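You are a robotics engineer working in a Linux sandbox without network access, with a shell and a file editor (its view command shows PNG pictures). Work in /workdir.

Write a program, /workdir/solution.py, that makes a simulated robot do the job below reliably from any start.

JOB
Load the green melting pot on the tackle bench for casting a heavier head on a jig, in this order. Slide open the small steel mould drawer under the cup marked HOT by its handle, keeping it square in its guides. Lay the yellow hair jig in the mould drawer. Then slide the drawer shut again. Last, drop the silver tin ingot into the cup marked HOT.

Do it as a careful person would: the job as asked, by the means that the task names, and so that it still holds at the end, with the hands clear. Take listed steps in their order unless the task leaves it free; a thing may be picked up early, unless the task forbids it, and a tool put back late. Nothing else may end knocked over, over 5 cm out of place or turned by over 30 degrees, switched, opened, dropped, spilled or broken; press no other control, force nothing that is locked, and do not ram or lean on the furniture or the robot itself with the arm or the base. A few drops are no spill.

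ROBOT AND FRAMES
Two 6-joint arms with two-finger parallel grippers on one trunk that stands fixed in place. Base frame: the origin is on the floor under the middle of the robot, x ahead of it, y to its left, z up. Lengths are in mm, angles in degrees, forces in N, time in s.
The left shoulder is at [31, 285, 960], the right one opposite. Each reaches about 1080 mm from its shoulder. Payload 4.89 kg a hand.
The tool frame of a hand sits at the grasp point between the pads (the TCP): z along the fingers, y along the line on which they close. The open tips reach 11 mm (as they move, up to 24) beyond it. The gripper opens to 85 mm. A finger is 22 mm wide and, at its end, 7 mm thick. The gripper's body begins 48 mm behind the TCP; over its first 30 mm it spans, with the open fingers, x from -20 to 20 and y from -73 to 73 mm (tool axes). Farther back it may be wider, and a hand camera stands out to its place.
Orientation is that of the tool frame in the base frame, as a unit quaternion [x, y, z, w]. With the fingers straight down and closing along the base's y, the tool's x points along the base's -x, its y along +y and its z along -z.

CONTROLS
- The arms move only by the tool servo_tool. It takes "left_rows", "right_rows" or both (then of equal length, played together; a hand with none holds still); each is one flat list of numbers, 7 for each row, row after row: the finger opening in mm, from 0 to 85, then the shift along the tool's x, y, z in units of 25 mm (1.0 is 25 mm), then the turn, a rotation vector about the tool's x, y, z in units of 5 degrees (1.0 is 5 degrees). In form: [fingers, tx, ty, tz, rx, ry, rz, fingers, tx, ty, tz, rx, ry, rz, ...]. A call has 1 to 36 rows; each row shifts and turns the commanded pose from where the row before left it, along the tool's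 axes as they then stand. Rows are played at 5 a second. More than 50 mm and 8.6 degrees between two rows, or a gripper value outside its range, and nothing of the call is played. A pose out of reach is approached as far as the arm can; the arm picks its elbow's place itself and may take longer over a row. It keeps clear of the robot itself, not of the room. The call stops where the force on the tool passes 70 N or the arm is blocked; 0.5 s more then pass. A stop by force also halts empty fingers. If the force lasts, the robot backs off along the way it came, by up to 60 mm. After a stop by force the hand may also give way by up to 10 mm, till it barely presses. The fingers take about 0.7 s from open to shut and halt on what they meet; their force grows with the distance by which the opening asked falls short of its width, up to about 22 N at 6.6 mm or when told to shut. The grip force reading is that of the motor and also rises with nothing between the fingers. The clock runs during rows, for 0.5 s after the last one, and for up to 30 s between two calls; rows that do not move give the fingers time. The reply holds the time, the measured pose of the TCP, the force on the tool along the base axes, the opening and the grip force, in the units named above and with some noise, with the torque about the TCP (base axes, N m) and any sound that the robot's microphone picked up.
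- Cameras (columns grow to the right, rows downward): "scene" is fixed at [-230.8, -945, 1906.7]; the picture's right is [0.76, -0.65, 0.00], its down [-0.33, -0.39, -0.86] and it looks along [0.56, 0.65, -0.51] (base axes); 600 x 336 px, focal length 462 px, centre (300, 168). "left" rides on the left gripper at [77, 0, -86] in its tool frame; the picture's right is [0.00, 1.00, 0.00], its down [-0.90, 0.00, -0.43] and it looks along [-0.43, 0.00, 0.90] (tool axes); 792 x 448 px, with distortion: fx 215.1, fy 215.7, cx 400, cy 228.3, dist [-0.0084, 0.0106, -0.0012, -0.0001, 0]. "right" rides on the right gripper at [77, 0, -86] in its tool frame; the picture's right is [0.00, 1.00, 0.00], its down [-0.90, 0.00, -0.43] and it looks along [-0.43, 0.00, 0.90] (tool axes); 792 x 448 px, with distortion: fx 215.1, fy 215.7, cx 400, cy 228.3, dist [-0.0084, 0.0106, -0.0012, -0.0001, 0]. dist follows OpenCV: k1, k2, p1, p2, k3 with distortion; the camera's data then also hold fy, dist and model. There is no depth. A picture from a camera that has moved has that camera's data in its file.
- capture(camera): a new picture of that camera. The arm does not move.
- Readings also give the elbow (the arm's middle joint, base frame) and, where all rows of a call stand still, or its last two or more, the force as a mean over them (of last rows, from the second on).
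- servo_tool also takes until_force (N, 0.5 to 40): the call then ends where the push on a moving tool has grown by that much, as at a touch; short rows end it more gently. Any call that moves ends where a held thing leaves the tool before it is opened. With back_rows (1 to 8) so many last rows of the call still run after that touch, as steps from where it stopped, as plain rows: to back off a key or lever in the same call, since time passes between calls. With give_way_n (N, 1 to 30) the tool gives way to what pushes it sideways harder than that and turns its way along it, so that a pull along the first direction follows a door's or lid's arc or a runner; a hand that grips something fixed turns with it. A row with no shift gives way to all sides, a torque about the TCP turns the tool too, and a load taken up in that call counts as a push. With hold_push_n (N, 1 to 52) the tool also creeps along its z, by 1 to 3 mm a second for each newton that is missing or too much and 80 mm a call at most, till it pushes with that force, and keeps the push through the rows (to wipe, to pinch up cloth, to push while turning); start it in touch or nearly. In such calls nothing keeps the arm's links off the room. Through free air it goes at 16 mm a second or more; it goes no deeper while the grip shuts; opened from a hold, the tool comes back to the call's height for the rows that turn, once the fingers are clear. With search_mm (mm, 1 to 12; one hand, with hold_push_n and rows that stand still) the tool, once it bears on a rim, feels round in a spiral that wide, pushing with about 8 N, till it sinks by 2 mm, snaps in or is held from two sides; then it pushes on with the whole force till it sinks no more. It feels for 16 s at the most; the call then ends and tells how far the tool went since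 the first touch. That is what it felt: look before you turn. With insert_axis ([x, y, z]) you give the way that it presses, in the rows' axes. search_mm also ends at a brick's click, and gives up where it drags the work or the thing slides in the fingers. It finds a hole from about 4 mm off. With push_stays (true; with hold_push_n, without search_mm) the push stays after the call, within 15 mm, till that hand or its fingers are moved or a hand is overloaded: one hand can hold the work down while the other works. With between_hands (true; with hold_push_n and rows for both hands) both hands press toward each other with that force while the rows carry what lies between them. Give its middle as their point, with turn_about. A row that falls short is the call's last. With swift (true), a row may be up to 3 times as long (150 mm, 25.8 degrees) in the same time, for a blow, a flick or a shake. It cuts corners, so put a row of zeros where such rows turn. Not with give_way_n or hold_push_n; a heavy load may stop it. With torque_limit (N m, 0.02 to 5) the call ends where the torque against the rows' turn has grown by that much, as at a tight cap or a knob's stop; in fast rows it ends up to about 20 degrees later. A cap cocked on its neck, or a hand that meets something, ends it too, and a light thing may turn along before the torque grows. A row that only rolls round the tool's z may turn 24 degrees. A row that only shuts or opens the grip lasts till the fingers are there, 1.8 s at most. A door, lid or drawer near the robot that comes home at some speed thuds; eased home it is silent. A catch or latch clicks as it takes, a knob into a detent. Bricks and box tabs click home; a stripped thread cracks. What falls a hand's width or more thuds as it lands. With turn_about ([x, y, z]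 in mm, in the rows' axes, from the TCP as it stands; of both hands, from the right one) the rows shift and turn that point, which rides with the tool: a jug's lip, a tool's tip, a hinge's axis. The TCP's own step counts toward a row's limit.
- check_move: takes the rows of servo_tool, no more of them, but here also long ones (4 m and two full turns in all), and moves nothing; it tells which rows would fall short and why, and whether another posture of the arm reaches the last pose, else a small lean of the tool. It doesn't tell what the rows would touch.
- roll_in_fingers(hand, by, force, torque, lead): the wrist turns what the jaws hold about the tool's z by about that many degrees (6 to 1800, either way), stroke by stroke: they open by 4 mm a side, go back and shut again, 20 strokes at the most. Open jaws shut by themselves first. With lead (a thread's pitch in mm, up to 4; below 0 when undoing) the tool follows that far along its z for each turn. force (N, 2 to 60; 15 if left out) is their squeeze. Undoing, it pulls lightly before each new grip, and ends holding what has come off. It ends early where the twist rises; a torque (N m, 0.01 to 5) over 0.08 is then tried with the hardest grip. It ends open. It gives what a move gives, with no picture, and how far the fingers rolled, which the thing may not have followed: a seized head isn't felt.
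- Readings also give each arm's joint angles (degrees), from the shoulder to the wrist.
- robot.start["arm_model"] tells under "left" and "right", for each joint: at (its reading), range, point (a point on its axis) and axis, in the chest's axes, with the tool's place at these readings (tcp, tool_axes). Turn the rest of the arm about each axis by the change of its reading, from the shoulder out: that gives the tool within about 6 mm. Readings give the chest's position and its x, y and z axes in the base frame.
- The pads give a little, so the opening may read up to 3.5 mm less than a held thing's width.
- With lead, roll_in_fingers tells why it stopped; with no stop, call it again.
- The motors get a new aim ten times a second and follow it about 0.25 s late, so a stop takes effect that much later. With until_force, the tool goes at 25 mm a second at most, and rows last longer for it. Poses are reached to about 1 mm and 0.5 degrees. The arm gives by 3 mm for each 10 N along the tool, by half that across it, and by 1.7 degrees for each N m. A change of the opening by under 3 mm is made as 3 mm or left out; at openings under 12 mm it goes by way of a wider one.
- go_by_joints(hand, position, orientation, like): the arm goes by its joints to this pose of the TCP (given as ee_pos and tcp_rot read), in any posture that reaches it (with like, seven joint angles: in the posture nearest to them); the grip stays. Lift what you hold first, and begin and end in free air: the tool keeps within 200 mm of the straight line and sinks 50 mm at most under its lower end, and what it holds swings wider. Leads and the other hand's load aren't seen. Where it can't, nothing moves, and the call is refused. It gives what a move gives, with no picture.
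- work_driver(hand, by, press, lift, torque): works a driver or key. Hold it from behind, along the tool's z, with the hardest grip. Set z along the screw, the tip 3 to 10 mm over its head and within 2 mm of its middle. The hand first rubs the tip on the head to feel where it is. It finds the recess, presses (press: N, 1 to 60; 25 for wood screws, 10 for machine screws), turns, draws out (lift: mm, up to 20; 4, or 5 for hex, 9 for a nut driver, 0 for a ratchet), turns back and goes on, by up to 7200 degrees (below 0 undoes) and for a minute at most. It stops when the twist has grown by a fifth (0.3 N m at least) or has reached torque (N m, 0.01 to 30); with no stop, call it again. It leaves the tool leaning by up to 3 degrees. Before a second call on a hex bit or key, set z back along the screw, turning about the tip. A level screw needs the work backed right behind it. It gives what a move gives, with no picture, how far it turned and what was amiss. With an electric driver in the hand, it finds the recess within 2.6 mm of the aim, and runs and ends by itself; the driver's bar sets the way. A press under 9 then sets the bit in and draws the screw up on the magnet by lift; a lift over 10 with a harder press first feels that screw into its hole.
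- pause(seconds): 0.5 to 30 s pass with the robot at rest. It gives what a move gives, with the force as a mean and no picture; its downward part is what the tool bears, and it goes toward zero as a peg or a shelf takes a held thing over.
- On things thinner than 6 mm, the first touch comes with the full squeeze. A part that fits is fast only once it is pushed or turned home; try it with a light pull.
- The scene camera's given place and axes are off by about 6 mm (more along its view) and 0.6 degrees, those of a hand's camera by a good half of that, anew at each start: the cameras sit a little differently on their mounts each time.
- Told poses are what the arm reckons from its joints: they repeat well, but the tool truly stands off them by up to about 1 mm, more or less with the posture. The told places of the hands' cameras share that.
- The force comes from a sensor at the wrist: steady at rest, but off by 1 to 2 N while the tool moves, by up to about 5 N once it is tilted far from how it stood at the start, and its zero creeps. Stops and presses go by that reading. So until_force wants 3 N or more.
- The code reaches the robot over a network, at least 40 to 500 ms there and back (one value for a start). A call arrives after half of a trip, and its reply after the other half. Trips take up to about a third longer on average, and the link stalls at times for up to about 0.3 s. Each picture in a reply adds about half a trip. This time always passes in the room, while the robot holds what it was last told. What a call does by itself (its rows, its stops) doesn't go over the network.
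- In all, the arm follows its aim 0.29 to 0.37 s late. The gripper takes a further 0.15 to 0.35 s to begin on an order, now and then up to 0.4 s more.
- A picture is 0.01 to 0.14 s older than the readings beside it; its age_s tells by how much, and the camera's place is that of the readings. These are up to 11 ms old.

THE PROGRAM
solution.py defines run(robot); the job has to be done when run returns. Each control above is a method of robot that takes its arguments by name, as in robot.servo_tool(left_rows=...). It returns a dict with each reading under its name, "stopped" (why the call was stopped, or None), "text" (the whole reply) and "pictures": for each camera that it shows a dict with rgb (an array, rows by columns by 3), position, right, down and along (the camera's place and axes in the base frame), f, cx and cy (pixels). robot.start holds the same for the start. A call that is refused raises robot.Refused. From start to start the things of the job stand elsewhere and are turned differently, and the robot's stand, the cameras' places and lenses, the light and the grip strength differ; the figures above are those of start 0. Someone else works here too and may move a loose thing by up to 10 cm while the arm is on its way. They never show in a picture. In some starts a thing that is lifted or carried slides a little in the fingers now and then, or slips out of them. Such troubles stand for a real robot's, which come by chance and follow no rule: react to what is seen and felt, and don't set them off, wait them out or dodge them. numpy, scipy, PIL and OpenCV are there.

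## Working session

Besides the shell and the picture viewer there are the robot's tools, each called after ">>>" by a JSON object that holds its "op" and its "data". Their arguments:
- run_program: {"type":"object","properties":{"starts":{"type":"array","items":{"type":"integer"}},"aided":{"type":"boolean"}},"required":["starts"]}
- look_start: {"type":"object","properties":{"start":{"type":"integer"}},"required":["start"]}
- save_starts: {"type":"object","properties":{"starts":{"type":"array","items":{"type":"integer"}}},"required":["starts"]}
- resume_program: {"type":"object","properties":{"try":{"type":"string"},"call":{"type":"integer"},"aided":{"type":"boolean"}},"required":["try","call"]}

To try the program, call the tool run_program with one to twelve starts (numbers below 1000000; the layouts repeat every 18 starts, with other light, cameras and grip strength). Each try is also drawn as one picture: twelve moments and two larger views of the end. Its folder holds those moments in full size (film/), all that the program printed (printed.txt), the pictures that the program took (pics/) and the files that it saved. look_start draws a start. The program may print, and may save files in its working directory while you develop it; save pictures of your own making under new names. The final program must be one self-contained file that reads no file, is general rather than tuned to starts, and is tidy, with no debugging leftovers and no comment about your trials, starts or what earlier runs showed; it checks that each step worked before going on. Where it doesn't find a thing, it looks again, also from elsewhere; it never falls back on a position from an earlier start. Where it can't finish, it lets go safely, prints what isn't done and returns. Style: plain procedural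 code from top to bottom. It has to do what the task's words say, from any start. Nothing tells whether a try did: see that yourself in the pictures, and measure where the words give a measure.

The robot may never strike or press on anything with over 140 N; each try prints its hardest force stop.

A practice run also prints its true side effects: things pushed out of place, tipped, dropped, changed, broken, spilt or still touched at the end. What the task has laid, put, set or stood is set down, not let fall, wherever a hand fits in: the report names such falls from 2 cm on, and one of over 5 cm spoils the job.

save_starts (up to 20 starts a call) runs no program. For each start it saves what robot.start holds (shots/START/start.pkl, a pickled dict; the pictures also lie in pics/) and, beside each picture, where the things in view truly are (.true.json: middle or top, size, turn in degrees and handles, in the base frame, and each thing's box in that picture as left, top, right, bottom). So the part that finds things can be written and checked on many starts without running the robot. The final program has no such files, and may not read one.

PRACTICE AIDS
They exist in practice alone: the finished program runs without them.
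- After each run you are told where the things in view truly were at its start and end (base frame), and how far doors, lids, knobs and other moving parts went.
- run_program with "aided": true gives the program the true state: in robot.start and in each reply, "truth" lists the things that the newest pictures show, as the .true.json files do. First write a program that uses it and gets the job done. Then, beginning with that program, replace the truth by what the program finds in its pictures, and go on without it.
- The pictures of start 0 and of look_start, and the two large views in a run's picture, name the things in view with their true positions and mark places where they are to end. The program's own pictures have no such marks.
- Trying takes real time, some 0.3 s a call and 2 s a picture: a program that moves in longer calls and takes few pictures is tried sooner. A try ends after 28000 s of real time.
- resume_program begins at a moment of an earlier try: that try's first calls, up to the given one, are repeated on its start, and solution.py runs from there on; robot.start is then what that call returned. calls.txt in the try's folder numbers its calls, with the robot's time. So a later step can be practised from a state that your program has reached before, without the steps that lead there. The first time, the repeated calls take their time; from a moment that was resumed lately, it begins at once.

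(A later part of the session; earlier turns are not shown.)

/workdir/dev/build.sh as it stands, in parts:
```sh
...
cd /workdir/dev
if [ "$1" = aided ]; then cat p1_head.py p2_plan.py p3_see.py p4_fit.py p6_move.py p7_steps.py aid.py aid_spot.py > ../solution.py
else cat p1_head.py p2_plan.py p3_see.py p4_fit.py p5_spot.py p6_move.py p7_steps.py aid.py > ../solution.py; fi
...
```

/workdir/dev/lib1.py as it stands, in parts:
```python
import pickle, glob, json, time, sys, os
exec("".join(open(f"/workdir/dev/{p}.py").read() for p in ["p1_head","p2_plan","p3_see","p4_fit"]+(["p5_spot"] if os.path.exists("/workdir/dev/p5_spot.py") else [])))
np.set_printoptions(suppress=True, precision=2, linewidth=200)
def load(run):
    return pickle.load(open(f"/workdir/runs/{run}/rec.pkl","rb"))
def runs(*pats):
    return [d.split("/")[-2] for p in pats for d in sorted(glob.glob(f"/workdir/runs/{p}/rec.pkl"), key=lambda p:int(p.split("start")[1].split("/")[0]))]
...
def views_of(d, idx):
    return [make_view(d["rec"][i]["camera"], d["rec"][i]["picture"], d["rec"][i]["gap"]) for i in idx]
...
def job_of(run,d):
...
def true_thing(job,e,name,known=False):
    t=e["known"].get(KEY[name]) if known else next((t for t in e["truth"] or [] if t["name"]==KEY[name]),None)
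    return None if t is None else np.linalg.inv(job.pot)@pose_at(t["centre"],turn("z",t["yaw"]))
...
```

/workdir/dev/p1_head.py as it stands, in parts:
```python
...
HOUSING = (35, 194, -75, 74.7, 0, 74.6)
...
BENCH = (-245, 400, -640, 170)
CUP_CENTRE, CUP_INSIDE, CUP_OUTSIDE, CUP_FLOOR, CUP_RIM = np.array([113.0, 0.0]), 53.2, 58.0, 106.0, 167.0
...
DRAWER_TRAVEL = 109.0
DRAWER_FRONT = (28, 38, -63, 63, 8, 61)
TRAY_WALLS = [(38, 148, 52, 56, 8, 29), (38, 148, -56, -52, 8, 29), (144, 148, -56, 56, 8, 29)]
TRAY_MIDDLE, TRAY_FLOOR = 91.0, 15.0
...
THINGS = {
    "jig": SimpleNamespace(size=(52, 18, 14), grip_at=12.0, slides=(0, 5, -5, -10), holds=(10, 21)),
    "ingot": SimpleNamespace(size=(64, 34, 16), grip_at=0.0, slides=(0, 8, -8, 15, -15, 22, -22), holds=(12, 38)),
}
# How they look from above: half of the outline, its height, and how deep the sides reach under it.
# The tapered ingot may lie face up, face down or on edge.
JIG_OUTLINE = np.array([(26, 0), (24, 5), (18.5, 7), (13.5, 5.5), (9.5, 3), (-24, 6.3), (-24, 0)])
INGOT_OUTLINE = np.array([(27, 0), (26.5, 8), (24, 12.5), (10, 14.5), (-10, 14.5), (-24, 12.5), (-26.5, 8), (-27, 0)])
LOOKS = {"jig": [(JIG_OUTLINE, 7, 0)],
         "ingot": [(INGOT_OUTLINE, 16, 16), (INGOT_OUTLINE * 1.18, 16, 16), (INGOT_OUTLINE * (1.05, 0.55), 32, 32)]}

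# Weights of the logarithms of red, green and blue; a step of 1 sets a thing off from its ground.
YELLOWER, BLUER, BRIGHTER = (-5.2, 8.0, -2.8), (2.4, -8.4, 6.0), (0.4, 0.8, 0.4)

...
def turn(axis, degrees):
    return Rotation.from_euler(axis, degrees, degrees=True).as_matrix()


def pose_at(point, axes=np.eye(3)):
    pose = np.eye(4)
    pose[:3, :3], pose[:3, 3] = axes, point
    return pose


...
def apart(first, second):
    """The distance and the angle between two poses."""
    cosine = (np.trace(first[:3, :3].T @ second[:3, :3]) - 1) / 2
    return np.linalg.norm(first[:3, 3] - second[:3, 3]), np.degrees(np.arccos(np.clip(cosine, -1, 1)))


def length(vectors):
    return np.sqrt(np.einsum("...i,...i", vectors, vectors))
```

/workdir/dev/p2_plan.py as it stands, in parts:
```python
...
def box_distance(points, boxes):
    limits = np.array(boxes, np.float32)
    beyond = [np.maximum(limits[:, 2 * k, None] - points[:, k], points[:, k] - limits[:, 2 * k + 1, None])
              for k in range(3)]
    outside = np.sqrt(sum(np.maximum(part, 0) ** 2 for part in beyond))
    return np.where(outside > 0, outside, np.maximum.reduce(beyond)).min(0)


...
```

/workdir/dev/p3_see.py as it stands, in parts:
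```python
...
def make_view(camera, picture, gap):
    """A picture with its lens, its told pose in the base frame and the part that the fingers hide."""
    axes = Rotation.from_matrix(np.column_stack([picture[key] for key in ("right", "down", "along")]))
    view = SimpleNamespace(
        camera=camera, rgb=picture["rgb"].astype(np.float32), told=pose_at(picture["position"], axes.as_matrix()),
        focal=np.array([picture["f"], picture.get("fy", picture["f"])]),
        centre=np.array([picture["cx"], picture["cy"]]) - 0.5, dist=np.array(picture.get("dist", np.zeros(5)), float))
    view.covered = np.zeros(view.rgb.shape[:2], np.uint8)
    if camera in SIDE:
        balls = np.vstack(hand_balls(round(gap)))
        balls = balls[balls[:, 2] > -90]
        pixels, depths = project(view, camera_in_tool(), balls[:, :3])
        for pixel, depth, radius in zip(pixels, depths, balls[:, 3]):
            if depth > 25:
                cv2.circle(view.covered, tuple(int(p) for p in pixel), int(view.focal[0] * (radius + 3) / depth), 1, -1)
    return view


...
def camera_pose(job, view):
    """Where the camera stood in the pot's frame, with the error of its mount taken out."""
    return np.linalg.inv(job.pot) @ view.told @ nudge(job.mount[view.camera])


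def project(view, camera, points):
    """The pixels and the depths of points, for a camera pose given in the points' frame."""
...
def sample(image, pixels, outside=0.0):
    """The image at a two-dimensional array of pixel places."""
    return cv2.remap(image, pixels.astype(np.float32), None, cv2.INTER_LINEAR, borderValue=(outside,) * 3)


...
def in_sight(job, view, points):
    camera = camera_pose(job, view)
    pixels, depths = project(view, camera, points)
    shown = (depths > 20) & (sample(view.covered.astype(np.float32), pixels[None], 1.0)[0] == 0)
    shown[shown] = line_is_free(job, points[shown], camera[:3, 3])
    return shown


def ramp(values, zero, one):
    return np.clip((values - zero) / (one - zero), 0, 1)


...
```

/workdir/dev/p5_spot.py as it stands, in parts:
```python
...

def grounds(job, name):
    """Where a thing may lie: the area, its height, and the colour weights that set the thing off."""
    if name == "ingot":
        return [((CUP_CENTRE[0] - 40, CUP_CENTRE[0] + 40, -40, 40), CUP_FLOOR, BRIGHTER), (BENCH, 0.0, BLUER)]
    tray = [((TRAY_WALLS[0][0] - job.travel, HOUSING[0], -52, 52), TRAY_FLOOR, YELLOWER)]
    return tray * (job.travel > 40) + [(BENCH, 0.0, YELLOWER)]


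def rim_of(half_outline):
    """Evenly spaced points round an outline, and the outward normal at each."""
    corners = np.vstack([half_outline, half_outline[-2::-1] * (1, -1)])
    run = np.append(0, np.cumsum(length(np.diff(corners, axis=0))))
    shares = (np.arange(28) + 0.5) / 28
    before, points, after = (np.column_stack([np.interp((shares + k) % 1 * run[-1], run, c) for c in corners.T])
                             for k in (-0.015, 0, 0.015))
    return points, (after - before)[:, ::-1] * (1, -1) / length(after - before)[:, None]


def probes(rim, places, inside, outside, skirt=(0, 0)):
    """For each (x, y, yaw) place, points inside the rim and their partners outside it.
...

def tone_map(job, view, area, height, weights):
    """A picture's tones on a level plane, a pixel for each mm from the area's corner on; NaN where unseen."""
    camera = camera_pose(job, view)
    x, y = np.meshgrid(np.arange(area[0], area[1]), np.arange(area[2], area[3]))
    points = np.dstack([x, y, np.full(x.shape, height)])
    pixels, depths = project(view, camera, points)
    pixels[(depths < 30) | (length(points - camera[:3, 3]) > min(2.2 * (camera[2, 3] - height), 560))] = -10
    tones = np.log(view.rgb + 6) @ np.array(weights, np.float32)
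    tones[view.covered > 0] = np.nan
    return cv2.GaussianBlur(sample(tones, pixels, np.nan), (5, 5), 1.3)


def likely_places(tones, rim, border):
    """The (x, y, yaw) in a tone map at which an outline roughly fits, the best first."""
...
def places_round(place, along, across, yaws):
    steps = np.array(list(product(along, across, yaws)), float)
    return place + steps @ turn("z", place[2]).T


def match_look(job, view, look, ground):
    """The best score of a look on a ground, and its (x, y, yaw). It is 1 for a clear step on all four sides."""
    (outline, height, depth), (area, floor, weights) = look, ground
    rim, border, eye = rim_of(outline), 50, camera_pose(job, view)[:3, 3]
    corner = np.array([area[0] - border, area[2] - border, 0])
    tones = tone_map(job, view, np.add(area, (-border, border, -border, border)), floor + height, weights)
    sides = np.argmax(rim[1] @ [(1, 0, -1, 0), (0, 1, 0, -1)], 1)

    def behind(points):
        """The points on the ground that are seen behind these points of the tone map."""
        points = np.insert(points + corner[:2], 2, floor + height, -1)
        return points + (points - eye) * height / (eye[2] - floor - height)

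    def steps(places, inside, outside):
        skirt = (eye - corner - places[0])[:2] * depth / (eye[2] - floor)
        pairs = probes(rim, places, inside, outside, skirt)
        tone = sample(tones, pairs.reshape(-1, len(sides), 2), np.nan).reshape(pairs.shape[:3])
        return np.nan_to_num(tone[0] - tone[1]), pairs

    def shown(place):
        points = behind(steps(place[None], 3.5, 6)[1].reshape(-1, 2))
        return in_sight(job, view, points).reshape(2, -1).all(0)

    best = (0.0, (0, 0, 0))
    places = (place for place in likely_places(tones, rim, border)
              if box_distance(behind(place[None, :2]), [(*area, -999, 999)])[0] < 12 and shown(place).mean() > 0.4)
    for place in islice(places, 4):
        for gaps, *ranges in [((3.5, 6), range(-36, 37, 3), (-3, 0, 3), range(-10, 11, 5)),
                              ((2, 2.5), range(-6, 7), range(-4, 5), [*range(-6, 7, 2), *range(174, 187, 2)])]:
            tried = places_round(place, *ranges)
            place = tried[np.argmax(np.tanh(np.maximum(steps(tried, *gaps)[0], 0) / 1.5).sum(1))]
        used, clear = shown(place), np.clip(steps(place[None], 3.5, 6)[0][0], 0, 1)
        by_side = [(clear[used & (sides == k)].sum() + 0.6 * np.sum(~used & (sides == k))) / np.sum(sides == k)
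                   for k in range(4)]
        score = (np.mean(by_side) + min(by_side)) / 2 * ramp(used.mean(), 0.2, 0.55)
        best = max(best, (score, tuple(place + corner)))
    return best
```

View /tmp/a.png

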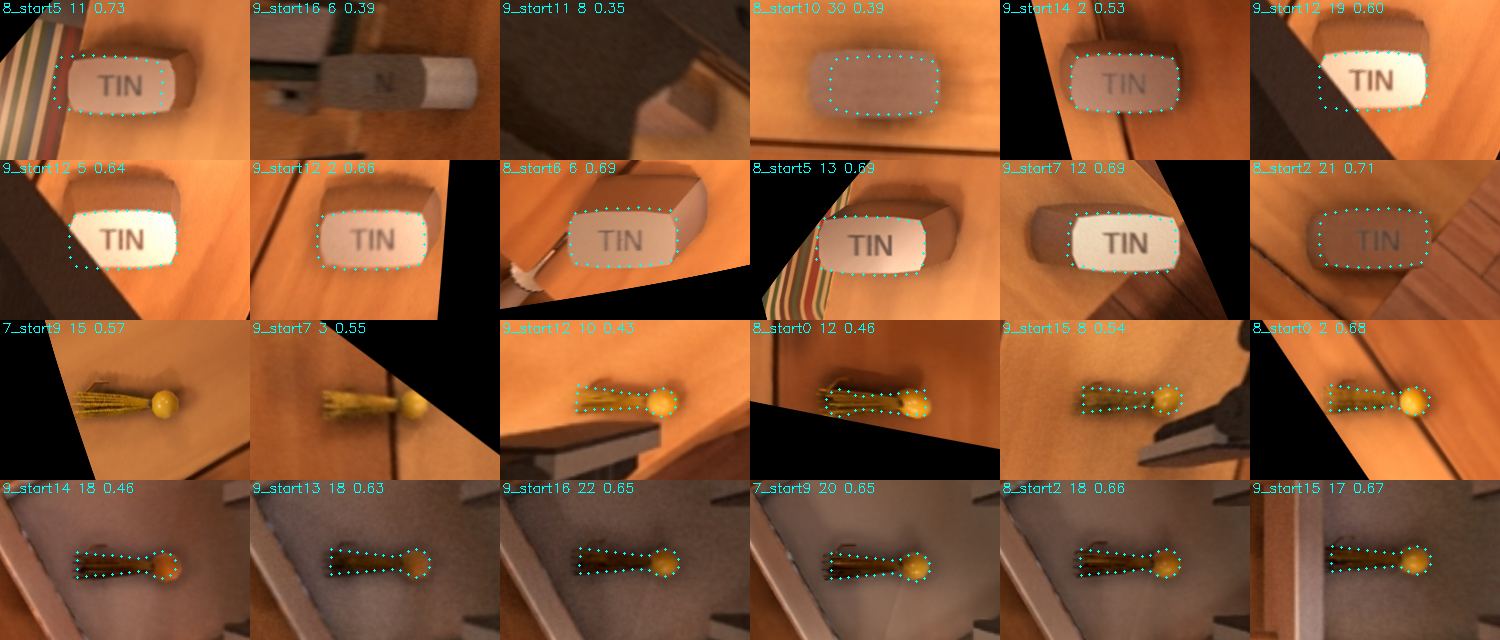

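```bash
cd /workdir/dev; python3 - <<'E'
s=open('p1_head.py').read()
s=s.replace("YELLOWER, BLUER, BRIGHTER = (-5.2, 8.0, -2.8), (2.4, -8.4, 6.0), (0.4, 0.8, 0.4)","YELLOWER, BLUER, WARMER, BRIGHTER = (-5.2, 8.0, -2.8), (1.5, -7.5, 6.0), (0.0, 2.5, -2.5), (0.4, 0.8, 0.4)")
s=s.replace("TRAY_WALLS = [(38, 148, 52, 56, 8, 29), (38, 148, -56, -52, 8, 29), (144, 148, -56, 56, 8, 29)]","TRAY_WALLS = [(38, 148, 52, 56, 8, 29), (38, 148, -56, -52, 8, 29), (144, 148, -56, 56, 8, 29),\n              (38, 148, -56, 56, 0, 6)]")
s=s.replace('''# The tapered ingot may lie face up, face down or on edge.''','''# The tapered ingot may lie face up or face down.''')
s=s.replace('''LOOKS = {"jig": [(JIG_OUTLINE, 7, 0)],
         "ingot": [(INGOT_OUTLINE, 16, 16), (INGOT_OUTLINE * 1.18, 16, 16), (INGOT_OUTLINE * (1.05, 0.55), 32, 32)]}''','''LOOKS = {"jig": [(JIG_OUTLINE, 7, 0)], "ingot": [(INGOT_OUTLINE, 16, 16), (INGOT_OUTLINE * 1.18, 16, 16)]}''')
open('p1_head.py','w').write(s)
s=open('p5_spot.py').read()
s=s.replace("TRAY_FLOOR, YELLOWER)]","TRAY_FLOOR, WARMER)]")
s=s.replace("CUP_CENTRE[0] - 40, CUP_CENTRE[0] + 40, -40, 40","CUP_CENTRE[0] - 55, CUP_CENTRE[0] + 55, -55, 55")
a=s.index("    def behind(points)")
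s=s[:a]+'''    def steps(places, inside, outside):
        skirt = (eye - corner - places[0])[:2] * depth / (eye[2] - floor)
        pairs = probes(rim, places, inside, outside, skirt)
        tone = sample(tones, pairs.reshape(-1, len(sides), 2), np.nan).reshape(pairs.shape[:3])
        return tone[0] - tone[1], pairs

    def shown(place):
        """Which pairs of probes have nothing before them, and only the ground behind them."""
        (step,), pairs = steps(place[None], 3.5, 6)
        points = np.insert(pairs.reshape(-1, 2) + corner[:2], 2, floor + height, 1)
        behind = points + (points - eye) * height / (eye[2] - floor - height)
        free = (box_distance(behind, [(*area, floor - 1, floor + 1)]) < 0) & in_sight(job, view, behind)
        return free.reshape(2, -1).all(0) & np.isfinite(step)

    best = (0.0, (0, 0, 0))
    for place in islice((place for place in likely_places(tones, rim, border) if shown(place).mean() > 0.25), 4):
        for gaps, *ranges in [((3.5, 6), range(-36, 37, 3), (-3, 0, 3), range(-10, 11, 5)),
                              ((2, 2.5), range(-6, 7), range(-4, 5), [*range(-6, 7, 2), *range(174, 187, 2)])]:
            tried = places_round(place, *ranges)
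            place = tried[np.argmax(np.tanh(np.fmax(steps(tried, *gaps)[0], 0) / 1.5).sum(1))]
        used = shown(place)
        clear = np.where(used, np.clip(steps(place[None], 3.5, 6)[0][0], 0, 1), 0.6)
        by_side = [clear[sides == side].mean() for side in range(4)]
        score = (np.mean(by_side) + min(by_side)) / 2 * ramp(used.mean(), 0.0, 0.45)
        best = max(best, (score, tuple(place + corner)))
    return best
'''
open('p5_spot.py','w').write(s)
E
export OMP_NUM_THREADS=1 OPENBLAS_NUM_THREADS=1; time (python3 off10.py 0 & python3 off10.py 1; wait); python3 rep10.py
```

```text
time 0.21349420484536552
('ingot', 'bench0') 303 139
  true scores [0.   0.5  0.71 0.72 0.82 1.  ]
     low 009_start16 6 0.56 False vis 1.0 dist 173 ['KEEPVIEW', 'try_pick']
     low 008_start10 30 0.43 False vis 1.0 dist 299 ['look_at', 'locate']
     low 009_start11 8 0.37 False vis 0.86 dist 284 ['KEEPVIEW', 'try_pick']
     low 008_start4 2 0.66 True vis 0.89 dist 378 ['look_at', 'use_hand']
     false 008_start1 16 0.72 [ 67. 111. 341.] err [  22.   -1. -178.] ['KEEPVIEW', 'try_pick']
     false 008_start2 13 0.71 [-154.  126.  106.] err [-21.  12. -24.] ['try_pick', 'lay_jig']
     false 008_start1 7 0.7 [ 65. 105. 198.] err [21.  6. 39.] ['try_pick', 'lay_jig']
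   near 68 flipped 34 mean [-0.42 -0.27 -0.18] sd [1.52 0.97 1.69] max [6.34 2.95 5.11]
   far 67 flipped 39 mean [-0.51 -0.09 -0.18] sd [1.45 1.55 1.43] max [8.31 4.52 4.09]
('ingot', 'bench1') 303 139
  true scores [0.   0.   0.   0.35 0.56 0.71]
     false 009_start16 6 0.73 [-27.  63.  14.] err [  18.   -2. -178.] ['KEEPVIEW', 'try_pick']
     false 009_start14 27 0.66 [308. -11.  88.] err [193.  30. 102.] ['KEEPVIEW', 'drop_ingot']
     false 008_start5 26 0.65 [301. -15.  85.] err [192. -13.  86.] ['KEEPVIEW', 'drop_ingot']
   near 41 flipped 20 mean [ 1.17 -0.32  0.62] sd [3.59 1.07 2.81] max [6.11 2.38 8.01]
   far 37 flipped 25 mean [ 0.15 -0.32  5.38] sd [ 4.02  2.99 12.92] max [ 7.07  7.76 49.03]
('ingot', 'cup0') 243 17
  true scores [0.72 0.72 0.73 0.74 0.79 1.  ]
     low 009_start17 26 0.72 True vis 0.89 dist 223 ['KEEPVIEW', 'drop_ingot']
     low 008_start0 27 0.73 True vis 0.82 dist 222 ['KEEPVIEW', 'drop_ingot']
     low 007_start9 30 0.75 True vis 1.0 dist 265 ['look_at', 'drop_ingot']
     low 008_start6 32 0.75 True vis 1.0 dist 214 ['KEEPVIEW', 'drop_ingot']
     false 008_start10 3 0.44 [127. -12.  51.] err [ 333. -173.   43.] ['look_at', 'use_hand']
     false 008_start8 3 0.42 [128. -13. 226.] err [  78.  238. -104.] ['look_at', 'use_hand']
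     false 008_start6 3 0.41 [127. -13. 233.] err [-120.  267.   11.] ['look_at', 'use_hand']
   near 16 flipped 7 mean [-0.44 -0.05  1.19] sd [2.09 1.22 2.72] max [ 5.42  2.89 10.89]
   far 1 flipped 0 mean [-3.25  1.74  2.01] sd [0. 0. 0.] max [3.25 1.74 2.01]
('ingot', 'cup1') 243 17
  true scores [0.32 0.33 0.36 0.45 0.54 0.63]
     false 009_start14 3 0.47 [124. -19.  57.] err [203. 160.  70.] ['look_at', 'use_hand']
     false 009_start11 3 0.46 [132. -11.  56.] err [ 79. 290. 110.] ['look_at', 'use_hand']
     false 008_start8 3 0.45 [123. -20.  52.] err [ 77. 230.  82.] ['look_at', 'use_hand']
   near 4 flipped 3 mean [-1.46  0.08 -0.07] sd [3.   0.95 0.65] max [4.09 1.67 0.91]
   far 1 flipped 0 mean [6.17 2.22 2.01] sd [0. 0. 0.] max [6.17 2.22 2.01]
('jig', 'bench0') 303 136
  true scores [0.7  0.72 0.74 0.75 0.98 1.  ]
     low 009_start12 4 0.7 True vis 1.0 dist 427 ['look_at', 'use_hand']
     low 009_start12 3 0.7 True vis 0.93 dist 400 ['look_at', 'use_hand']
     low 008_start3 3 0.72 True vis 1.0 dist 467 ['look_at', 'use_hand']
     low 009_start12 6 0.72 True vis 0.79 dist 184 ['KEEPVIEW', 'slide_drawer']
     false 009_start12 5 0.68 [-168.   84.   23.] err [-193.  -54.  148.] ['KEEPVIEW', 'slide_drawer']
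     false 009_start15 5 0.67 [-190.  107.  336.] err [ 57. 276. -36.] ['KEEPVIEW', 'slide_drawer']
     false 009_start12 19 0.67 [-169.   84.   21.] err [ 184. -203.  171.] ['KEEPVIEW', 'slide_drawer']
   near 82 flipped 1 mean [ 1.11 -1.48 -0.59] sd [1.41 1.14 1.09] max [6.93 3.98 2.91]
   far 54 flipped 1 mean [ 0.85 -1.28 -0.77] sd [0.95 1.12 1.39] max [2.57 3.41 3.12]
('jig', 'tray0') 111 25
  true scores [0.   0.   0.12 0.62 0.73 1.  ]
     low 008_start4 13 0.72 False vis 0.71 dist 246 ['KEEPVIEW', 'slide_drawer']
     low 009_start11 13 0.56 False vis 0.82 dist 255 ['KEEPVIEW', 'slide_drawer']
     low 009_start7 13 0.61 True vis 0.86 dist 246 ['KEEPVIEW', 'slide_drawer']
     low 008_start8 13 0.63 True vis 0.79 dist 246 ['KEEPVIEW', 'slide_drawer']
     false 008_start4 13 0.72 [-4.  4.  6.] err [ -15.   -4. -174.] ['KEEPVIEW', 'slide_drawer']
     false 008_start5 18 0.67 [  1.  -6. 355.] err [ -27.   -8. -156.] ['KEEPVIEW', 'slide_drawer']
     false 007_start9 15 0.0 [0 0 0] err [176. -93. -60.] ['KEEPVIEW', 'slide_drawer']
   near 18 flipped 0 mean [ 1.57 -1.54 -0.57] sd [1.07 1.13 0.9 ] max [3.34 3.52 2.97]
   far 1 flipped 1 mean [ 9.39 -0.66  0.3 ] sd [0. 0. 0.] max [9.39 0.66 0.3 ]
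real	1m45.922s
user	3m19.437s
sys	0m9.463s
```

```bash
cd /workdir/dev; mkdir -p old; cp p*.py aid.py old/; python3 - <<'E'
s=open('p5_spot.py').read()
a=s.index("def grounds("); b=s.index("def rim_of")
s=s[:a]+'''def grounds(job, name):
    """Where a thing may lie: the area, its height, and the colour weights that set the thing off."""
    if name == "ingot":
        return [(BENCH, 0.0, BLUER)]
    tray = ((TRAY_WALLS[0][0] - round(job.travel), HOUSING[0], -52, 52), TRAY_FLOOR, WARMER)
    return [(BENCH, 0.0, YELLOWER)] + [tray] * int(job.travel > 40)


'''+s[b:]
s=s.replace('''    """The best score of a look on a ground, and its (x, y, yaw). It is 1 for a clear step on all four sides."""''','''    """The (score, (x, y, yaw)) at which a look fits a ground. A clear step on all four sides scores 1."""''')
s=s.replace("    best = (0.0, (0, 0, 0))\n","    matches = []\n")
s=s.replace("        best = max(best, (score, tuple(place + corner)))\n    return best\n","        matches.append((score, place + corner))\n    return matches\n")
s=s.replace('''    tones = np.log(view.rgb + 6) @ np.array(weights, np.float32)
    tones[view.covered > 0] = np.nan
    return cv2.GaussianBlur(sample(tones, pixels, np.nan), (5, 5), 1.3)
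''','''    return cv2.GaussianBlur(sample(tones_of(view, weights), pixels, np.nan), (5, 5), 1.3)
''')
s=s.replace('''def tone_map(''','''def tones_of(view, weights):
    tones = np.log(view.rgb + 6) @ np.array(weights, np.float32)
    tones[view.covered > 0] = np.nan
    return tones


def tone_map(''')
s+='''

def sightings(job, view, name):
    """The (score, pose) of each place at which a picture may show a thing."""
    if name not in view.sightings:
        half_height = THINGS[name].size[2] / 2
        view.sightings[name] = [(score, pose_at((x, y, ground[1] + half_height), turn("z", yaw)))
                                for ground in grounds(job, name) for look in LOOKS[name]
                                for score, (x, y, yaw) in match_look(job, view, look, ground) if score > 0.55]
    return view.sightings[name]


def same_place(first, second):
    distance, angle = apart(first, second)
    return distance < 8 and min(angle, 180 - angle) < 15


def spot(job, name, views):
    """Note where the pictures show a thing. A faint match must agree with another, or with what was known."""
    found = [(score, pose, view) for view in views for score, pose in sightings(job, view, name)]
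    known = job.things.get(name)
    for score, pose, view in sorted(found, key=lambda entry: -entry[0]):
        unmoved = known is not None and same_place(pose, known)
        if unmoved or score > 0.8 or any(same_place(pose, other) for _, other, by in found if by is not view):
            turned = unmoved and apart(pose, known)[1] > 90
            job.things[name] = pose @ pose_at((0, 0, 0), turn("z", 180 * turned))
            return True
    return False


def bright_area_in_cup(job, view):
    """How many square mm of something bright a picture shows low in the black cup."""
    grid = np.array(list(product(range(-48, 49, 2), repeat=2)), float)
    points = np.insert(grid[length(grid) < 48] + CUP_CENTRE, 2, CUP_FLOOR + 16, 1)
    camera = camera_pose(job, view)
    in_mouth = points + (camera[:3, 3] - points) * (CUP_RIM - points[0, 2]) / (camera[2, 3] - points[0, 2])
    points = points[(length(in_mouth[:, :2] - CUP_CENTRE) < CUP_INSIDE - 5) & in_sight(job, view, points)]
    if len(points) < 500:
        return 0
    tones = sample(tones_of(view, BRIGHTER), project(view, camera, points)[0][None], np.nan)
    return 4 * np.sum(tones > np.nanpercentile(tones, 25) + 1.3)


def seen_travel(job, view):
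    """How far the drawer stands open, by the foremost edge of steel against the wood; None if none shows."""
    camera, tones = camera_pose(job, view), cv2.GaussianBlur(tones_of(view, BLUER), (3, 3), 0.8)
    travels = np.arange(-8, DRAWER_TRAVEL + 8, 0.5)
    x, y = np.meshgrid(DRAWER_FRONT[0] - travels, np.linspace(-56, 56, 29))
    edge = np.dstack([x, y, np.where(camera[0, 3] < x, *DRAWER_FRONT[4:])])

    def step(gap):
        steel, wood = (sample(tones, project(view, camera, edge + (side * gap, 0, 0))[0], np.nan) for side in (1, -1))
        return np.percentile(np.nan_to_num(steel - wood), 40, axis=0)

    clear = np.nonzero(np.minimum(step(4), step(7)) > 0.6)[0]
    if not len(clear):
        return None
    near = np.abs(travels - travels[clear[-1]] + 4) <= 4
    return travels[near][np.argmax(step(1.5)[near])]
'''
open('p5_spot.py','w').write(s)
s=open('p3_see.py').read()
s=s.replace("    view.covered = np.zeros(view.rgb.shape[:2], np.uint8)\n","    view.covered, view.sightings = np.zeros(view.rgb.shape[:2], np.uint8), {}\n")
open('p3_see.py','w').write(s)
E
cat > off11.py <<'E'
exec(open('lib1.py').read())
A={0:[],1:[]}; B={}
for r in runs("007_*","008_*","009_*"):
    d=load(r); job=job_of(r,d)
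    for i,e in enumerate(d["rec"]):
        if e["load"] or i<2: continue
        job.travel=float(e["travel"]); v=views_of(d,[i])[0]; eye=camera_pose(job,v)[:3,3]
        T=true_thing(job,e,"ingot",True)
        if eye[2]>200: A[int(T[2,3]>100)].append(bright_area_in_cup(job,v))
        P=np.array([(20-job.travel,y,8) for y in np.linspace(-56,56,9)])
        if in_sight(job,v,P).mean()>0.7:
            t=seen_travel(job,v); B.setdefault((e["where"][1] if i>4 else f"survey{i}",round(job.travel)),[]).append(None if t is None else float(t-job.travel))
print("empty",sorted(A[0])[-12:],"\nfull",sorted(A[1]))
for k,v in B.items(): print(k,v)
E
python3 off11.py | sed 's/np.int64//g'
```

```text
empty [(0), 0, 0, 0, 0, 0, (0), 0, 0, 0, 0, (8)] 
full [0, 0, (1256), (1396), (1432), (1440), (1460), (1468), (1472), (1484), (1536), (1600), (1684), (1720), (1812), (1856), (1936), (2108), (2152)]
('survey2', 0) [18.5, -1.5, -2.0, 19.5, -2.5, 19.5, 18.5, 18.0, 19.0, 19.0, 19.5, -2.0, 19.5, -2.0, -2.5, 19.0]
('survey3', 0) [5.0, 21.0, 5.0, 5.0, 6.0, 4.5, 5.0, 26.5, 4.5, 27.0, 27.5, 27.5, 5.0, 5.5, 26.5, 19.0, 6.5, 6.0]
('survey4', 0) [25.0, 6.0, 5.0, 5.5, 5.5, 5.5, 25.0, 25.0, 25.5, 26.0, 25.0, 25.5, 5.0, -1.5, 25.5, 5.5, 5.0, 6.0]
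('try_pick', 0) [None, -0.5, -4.0, -5.0, 1.5, 0.0, -3.0, 19.0, 24.5, -3.0, None, 4.0, 16.5, None, 21.5, 26.0, 3.5, 8.5, -1.0, 2.0]
('move_aside', 0) [6.5, 12.5, -3.5, 16.5]
('lay_jig', 109) [-0.5, -2.5, -2.0, -0.5, -1.5, -1.0, -0.5, -2.5, 0.5, 0.0, -2.0, -2.0, -1.0, -0.5, -1.0, -0.5, 0.0, -1.0, 0.0, -1.0, -1.5, -1.0, -1.0, -0.5, -1.5]
('drop_ingot', 0) [0.5, 4.5, -0.5, 20.0, 3.0, 0.0, 4.0, 1.0, 0.5, 14.5, 3.0, 1.0, 0.0, 13.0, 0.5, 0.0, 1.0, 22.0, -2.5, None, 3.5]
('try_pick', 109) [-3.0, -2.0, -15.0, -0.5, -0.5, -2.0, -3.0, -2.5, -2.0, -3.5, None, -1.5, -1.5]
('locate', 109) [0.0, -2.0, 0.0, -0.5]
('open_drawer', 0) [17.0, 7.5, 6.5]
('locate', 0) [5.5]
```

```bash
cd /workdir/dev; wc -l p*.py aid.py build.sh; cat build.sh; cat p1_head.py
```

```text
  126 p1_head.py
  347 p2_plan.py
  170 p3_see.py
   98 p4_fit.py
  164 p5_spot.py
  114 p6_move.py
  281 p7_steps.py
   31 aid.py
    5 build.sh
 1336 total
#!/bin/bash
cd /workdir/dev
if [ "$1" = aided ]; then cat p1_head.py p2_plan.py p3_see.py p4_fit.py p6_move.py p7_steps.py aid.py aid_spot.py > ../solution.py
else cat p1_head.py p2_plan.py p3_see.py p4_fit.py p5_spot.py p6_move.py p7_steps.py aid.py > ../solution.py; fi
python3 -m py_compile ../solution.py
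"""Load the melting pot: open the mould drawer, lay the jig in, shut it, drop the ingot in the cup.

The pot is found in the pictures first, and everything is then planned in its frame: the origin lies
on the bench under the middle of the shut drawer's handle, x points into the pot, y to its left and
z up. Lengths are in mm, angles in degrees, forces in N. A pose is a 4 x 4 matrix.
"""
from functools import lru_cache
from itertools import combinations, islice, product
from types import SimpleNamespace

import cv2
import numpy as np
from scipy.ndimage import gaussian_filter1d
from scipy.optimize import least_squares, minimize
from scipy.spatial.distance import cdist
from scipy.spatial.transform import Rotation

# The pot and what stands round it. A box is (x from, x to, y from, y to, z from, z to).
HOUSING = (35, 194, -75, 74.7, 0, 74.6)
CONTROL_BOX, CONTROL_BOX_ROUNDING = (30, 193.5, -164, -75.5, 0, 150), 4.0
FIXED_BOXES = [
    HOUSING,
    CONTROL_BOX,
    (3, 30, -135, -105, 25, 55),          # dial
    (45, 65, -182, 93, 0, 4),             # front feet
    (160, 180, -182, 93, 0, 4),           # rear feet
    (25, 275, -500, -200, 0, 198),        # curing box
    (-12, 25, -398, -368, 25, 165),       # its handle
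    (0, 445, -1500, -500, 0, 200),        # machines farther along the bench
    (160, 445, 205, 1300, -860, 1300),    # pantry shelf
    (270, 445, -40, 205, 430, 900),       # wall cabinet
    (400, 600, -1500, 205, 0, 1300),      # wall with its plugs
]
LEVER_RODS = [((164, 66, 74), (164, 70, 170), 7), ((164, 70, 170), (44, 75, 198), 5),
              ((38, 75, 199), (-10, 75, 200), 14)]
DISPLAY, DISPLAY_SIZE = np.array([27.5, -119.5, 100.3]), (77.3, 18.5)
LABEL, LABEL_SIZE = np.array([53.3, 0.4, 131.0]), (41.4, 20.2)
BENCH = (-245, 400, -640, 170)
CUP_CENTRE, CUP_INSIDE, CUP_OUTSIDE, CUP_FLOOR, CUP_RIM = np.array([113.0, 0.0]), 53.2, 58.0, 106.0, 167.0

# The drawer as it stands when shut.
DRAWER_TRAVEL = 109.0
DRAWER_FRONT = (28, 38, -63, 63, 8, 61)
TRAY_WALLS = [(38, 148, 52, 56, 8, 29), (38, 148, -56, -52, 8, 29), (144, 148, -56, 56, 8, 29),
              (38, 148, -56, 56, 0, 6)]
TRAY_MIDDLE, TRAY_FLOOR = 91.0, 15.0
HANDLE_HEIGHT, HANDLE_WIDTH = 36.0, 10.0
HANDLE_RODS = [((0, -38, 36), (0, 38, 36), 5), ((0, 38, 36), (28, 38, 36), 5),
               ((0, -38, 36), (28, -38, 36), 5)]

# The loose things: length, width, height; where along the length they are gripped; the range of
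# the opening that holds them crosswise. The x of a thing runs along it, toward the head of the jig.
THINGS = {
    "jig": SimpleNamespace(size=(52, 18, 14), grip_at=12.0, slides=(0, 5, -5, -10), holds=(10, 21)),
    "ingot": SimpleNamespace(size=(64, 34, 16), grip_at=0.0, slides=(0, 8, -8, 15, -15, 22, -22), holds=(12, 38)),
}

# How they look from above: half of the outline, its height, and how deep the sides reach under it.
# The tapered ingot may lie face up or face down.
JIG_OUTLINE = np.array([(26, 0), (24, 5), (18.5, 7), (13.5, 5.5), (9.5, 3), (-24, 6.3), (-24, 0)])
INGOT_OUTLINE = np.array([(27, 0), (26.5, 8), (24, 12.5), (10, 14.5), (-10, 14.5), (-24, 12.5), (-26.5, 8), (-27, 0)])
LOOKS = {"jig": [(JIG_OUTLINE, 7, 0)], "ingot": [(INGOT_OUTLINE, 16, 16), (INGOT_OUTLINE * 1.18, 16, 16)]}

# Weights of the logarithms of red, green and blue; a step of 1 sets a thing off from its ground.
YELLOWER, BLUER, WARMER, BRIGHTER = (-5.2, 8.0, -2.8), (1.5, -7.5, 6.0), (0.0, 2.5, -2.5), (0.4, 0.8, 0.4)

# The robot.
SIDE = {"left": 1, "right": -1}
UPPER_ARM, FOREARM, WRIST_OFFSET, WRIST_LINK, TOOL_LENGTH = 425.0, 392.2, 134.0, 100.0, 242.0
CAMERA_PLACE, CAMERA_TILT = np.array([77.0, 0.0, -86.0]), 25.5
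MOUNT_ERROR = np.array([1.8, 1.8, 4.5, 0.25, 0.25, 0.25])
FINGERS_DOWN = np.diag([-1.0, 1.0, -1.0])
WIDE_OPEN, HANDLE_GAP = 85.0, 20.0
HOVER = 90.0


class CannotFinish(Exception):
    """A step cannot be done; the message says why."""


# ---------------------------------------------------------------------------------------------
# Poses
# ---------------------------------------------------------------------------------------------

def turn(axis, degrees):
    return Rotation.from_euler(axis, degrees, degrees=True).as_matrix()


def pose_at(point, axes=np.eye(3)):
    pose = np.eye(4)
    pose[:3, :3], pose[:3, 3] = axes, point
    return pose


def carry(pose, points):
    """The points of a pose's own frame, in the frame that the pose is given in."""
    return np.asarray(points, float) @ np.swapaxes(pose[..., :3, :3], -1, -2) + pose[..., None, :3, 3]


def shifted(pose, shift):
    return pose_at(pose[:3, 3] + shift, pose[:3, :3])


def drawn_back(pose, distance):
    return shifted(pose, -distance * pose[:3, 2])


def tool_axes(twist, lean=0.0, heading=0.0):
    """Fingers down, twisted about the vertical, then leaned so that they point toward the heading."""
    return turn("z", heading) @ turn("y", -lean) @ turn("z", twist - heading) @ FINGERS_DOWN


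def yaw_of(pose):
    return np.degrees(np.arctan2(pose[1, 0], pose[0, 0]))


def apart(first, second):
    """The distance and the angle between two poses."""
    cosine = (np.trace(first[:3, :3].T @ second[:3, :3]) - 1) / 2
    return np.linalg.norm(first[:3, 3] - second[:3, 3]), np.degrees(np.arccos(np.clip(cosine, -1, 1)))


def length(vectors):
    return np.sqrt(np.einsum("...i,...i", vectors, vectors))
```

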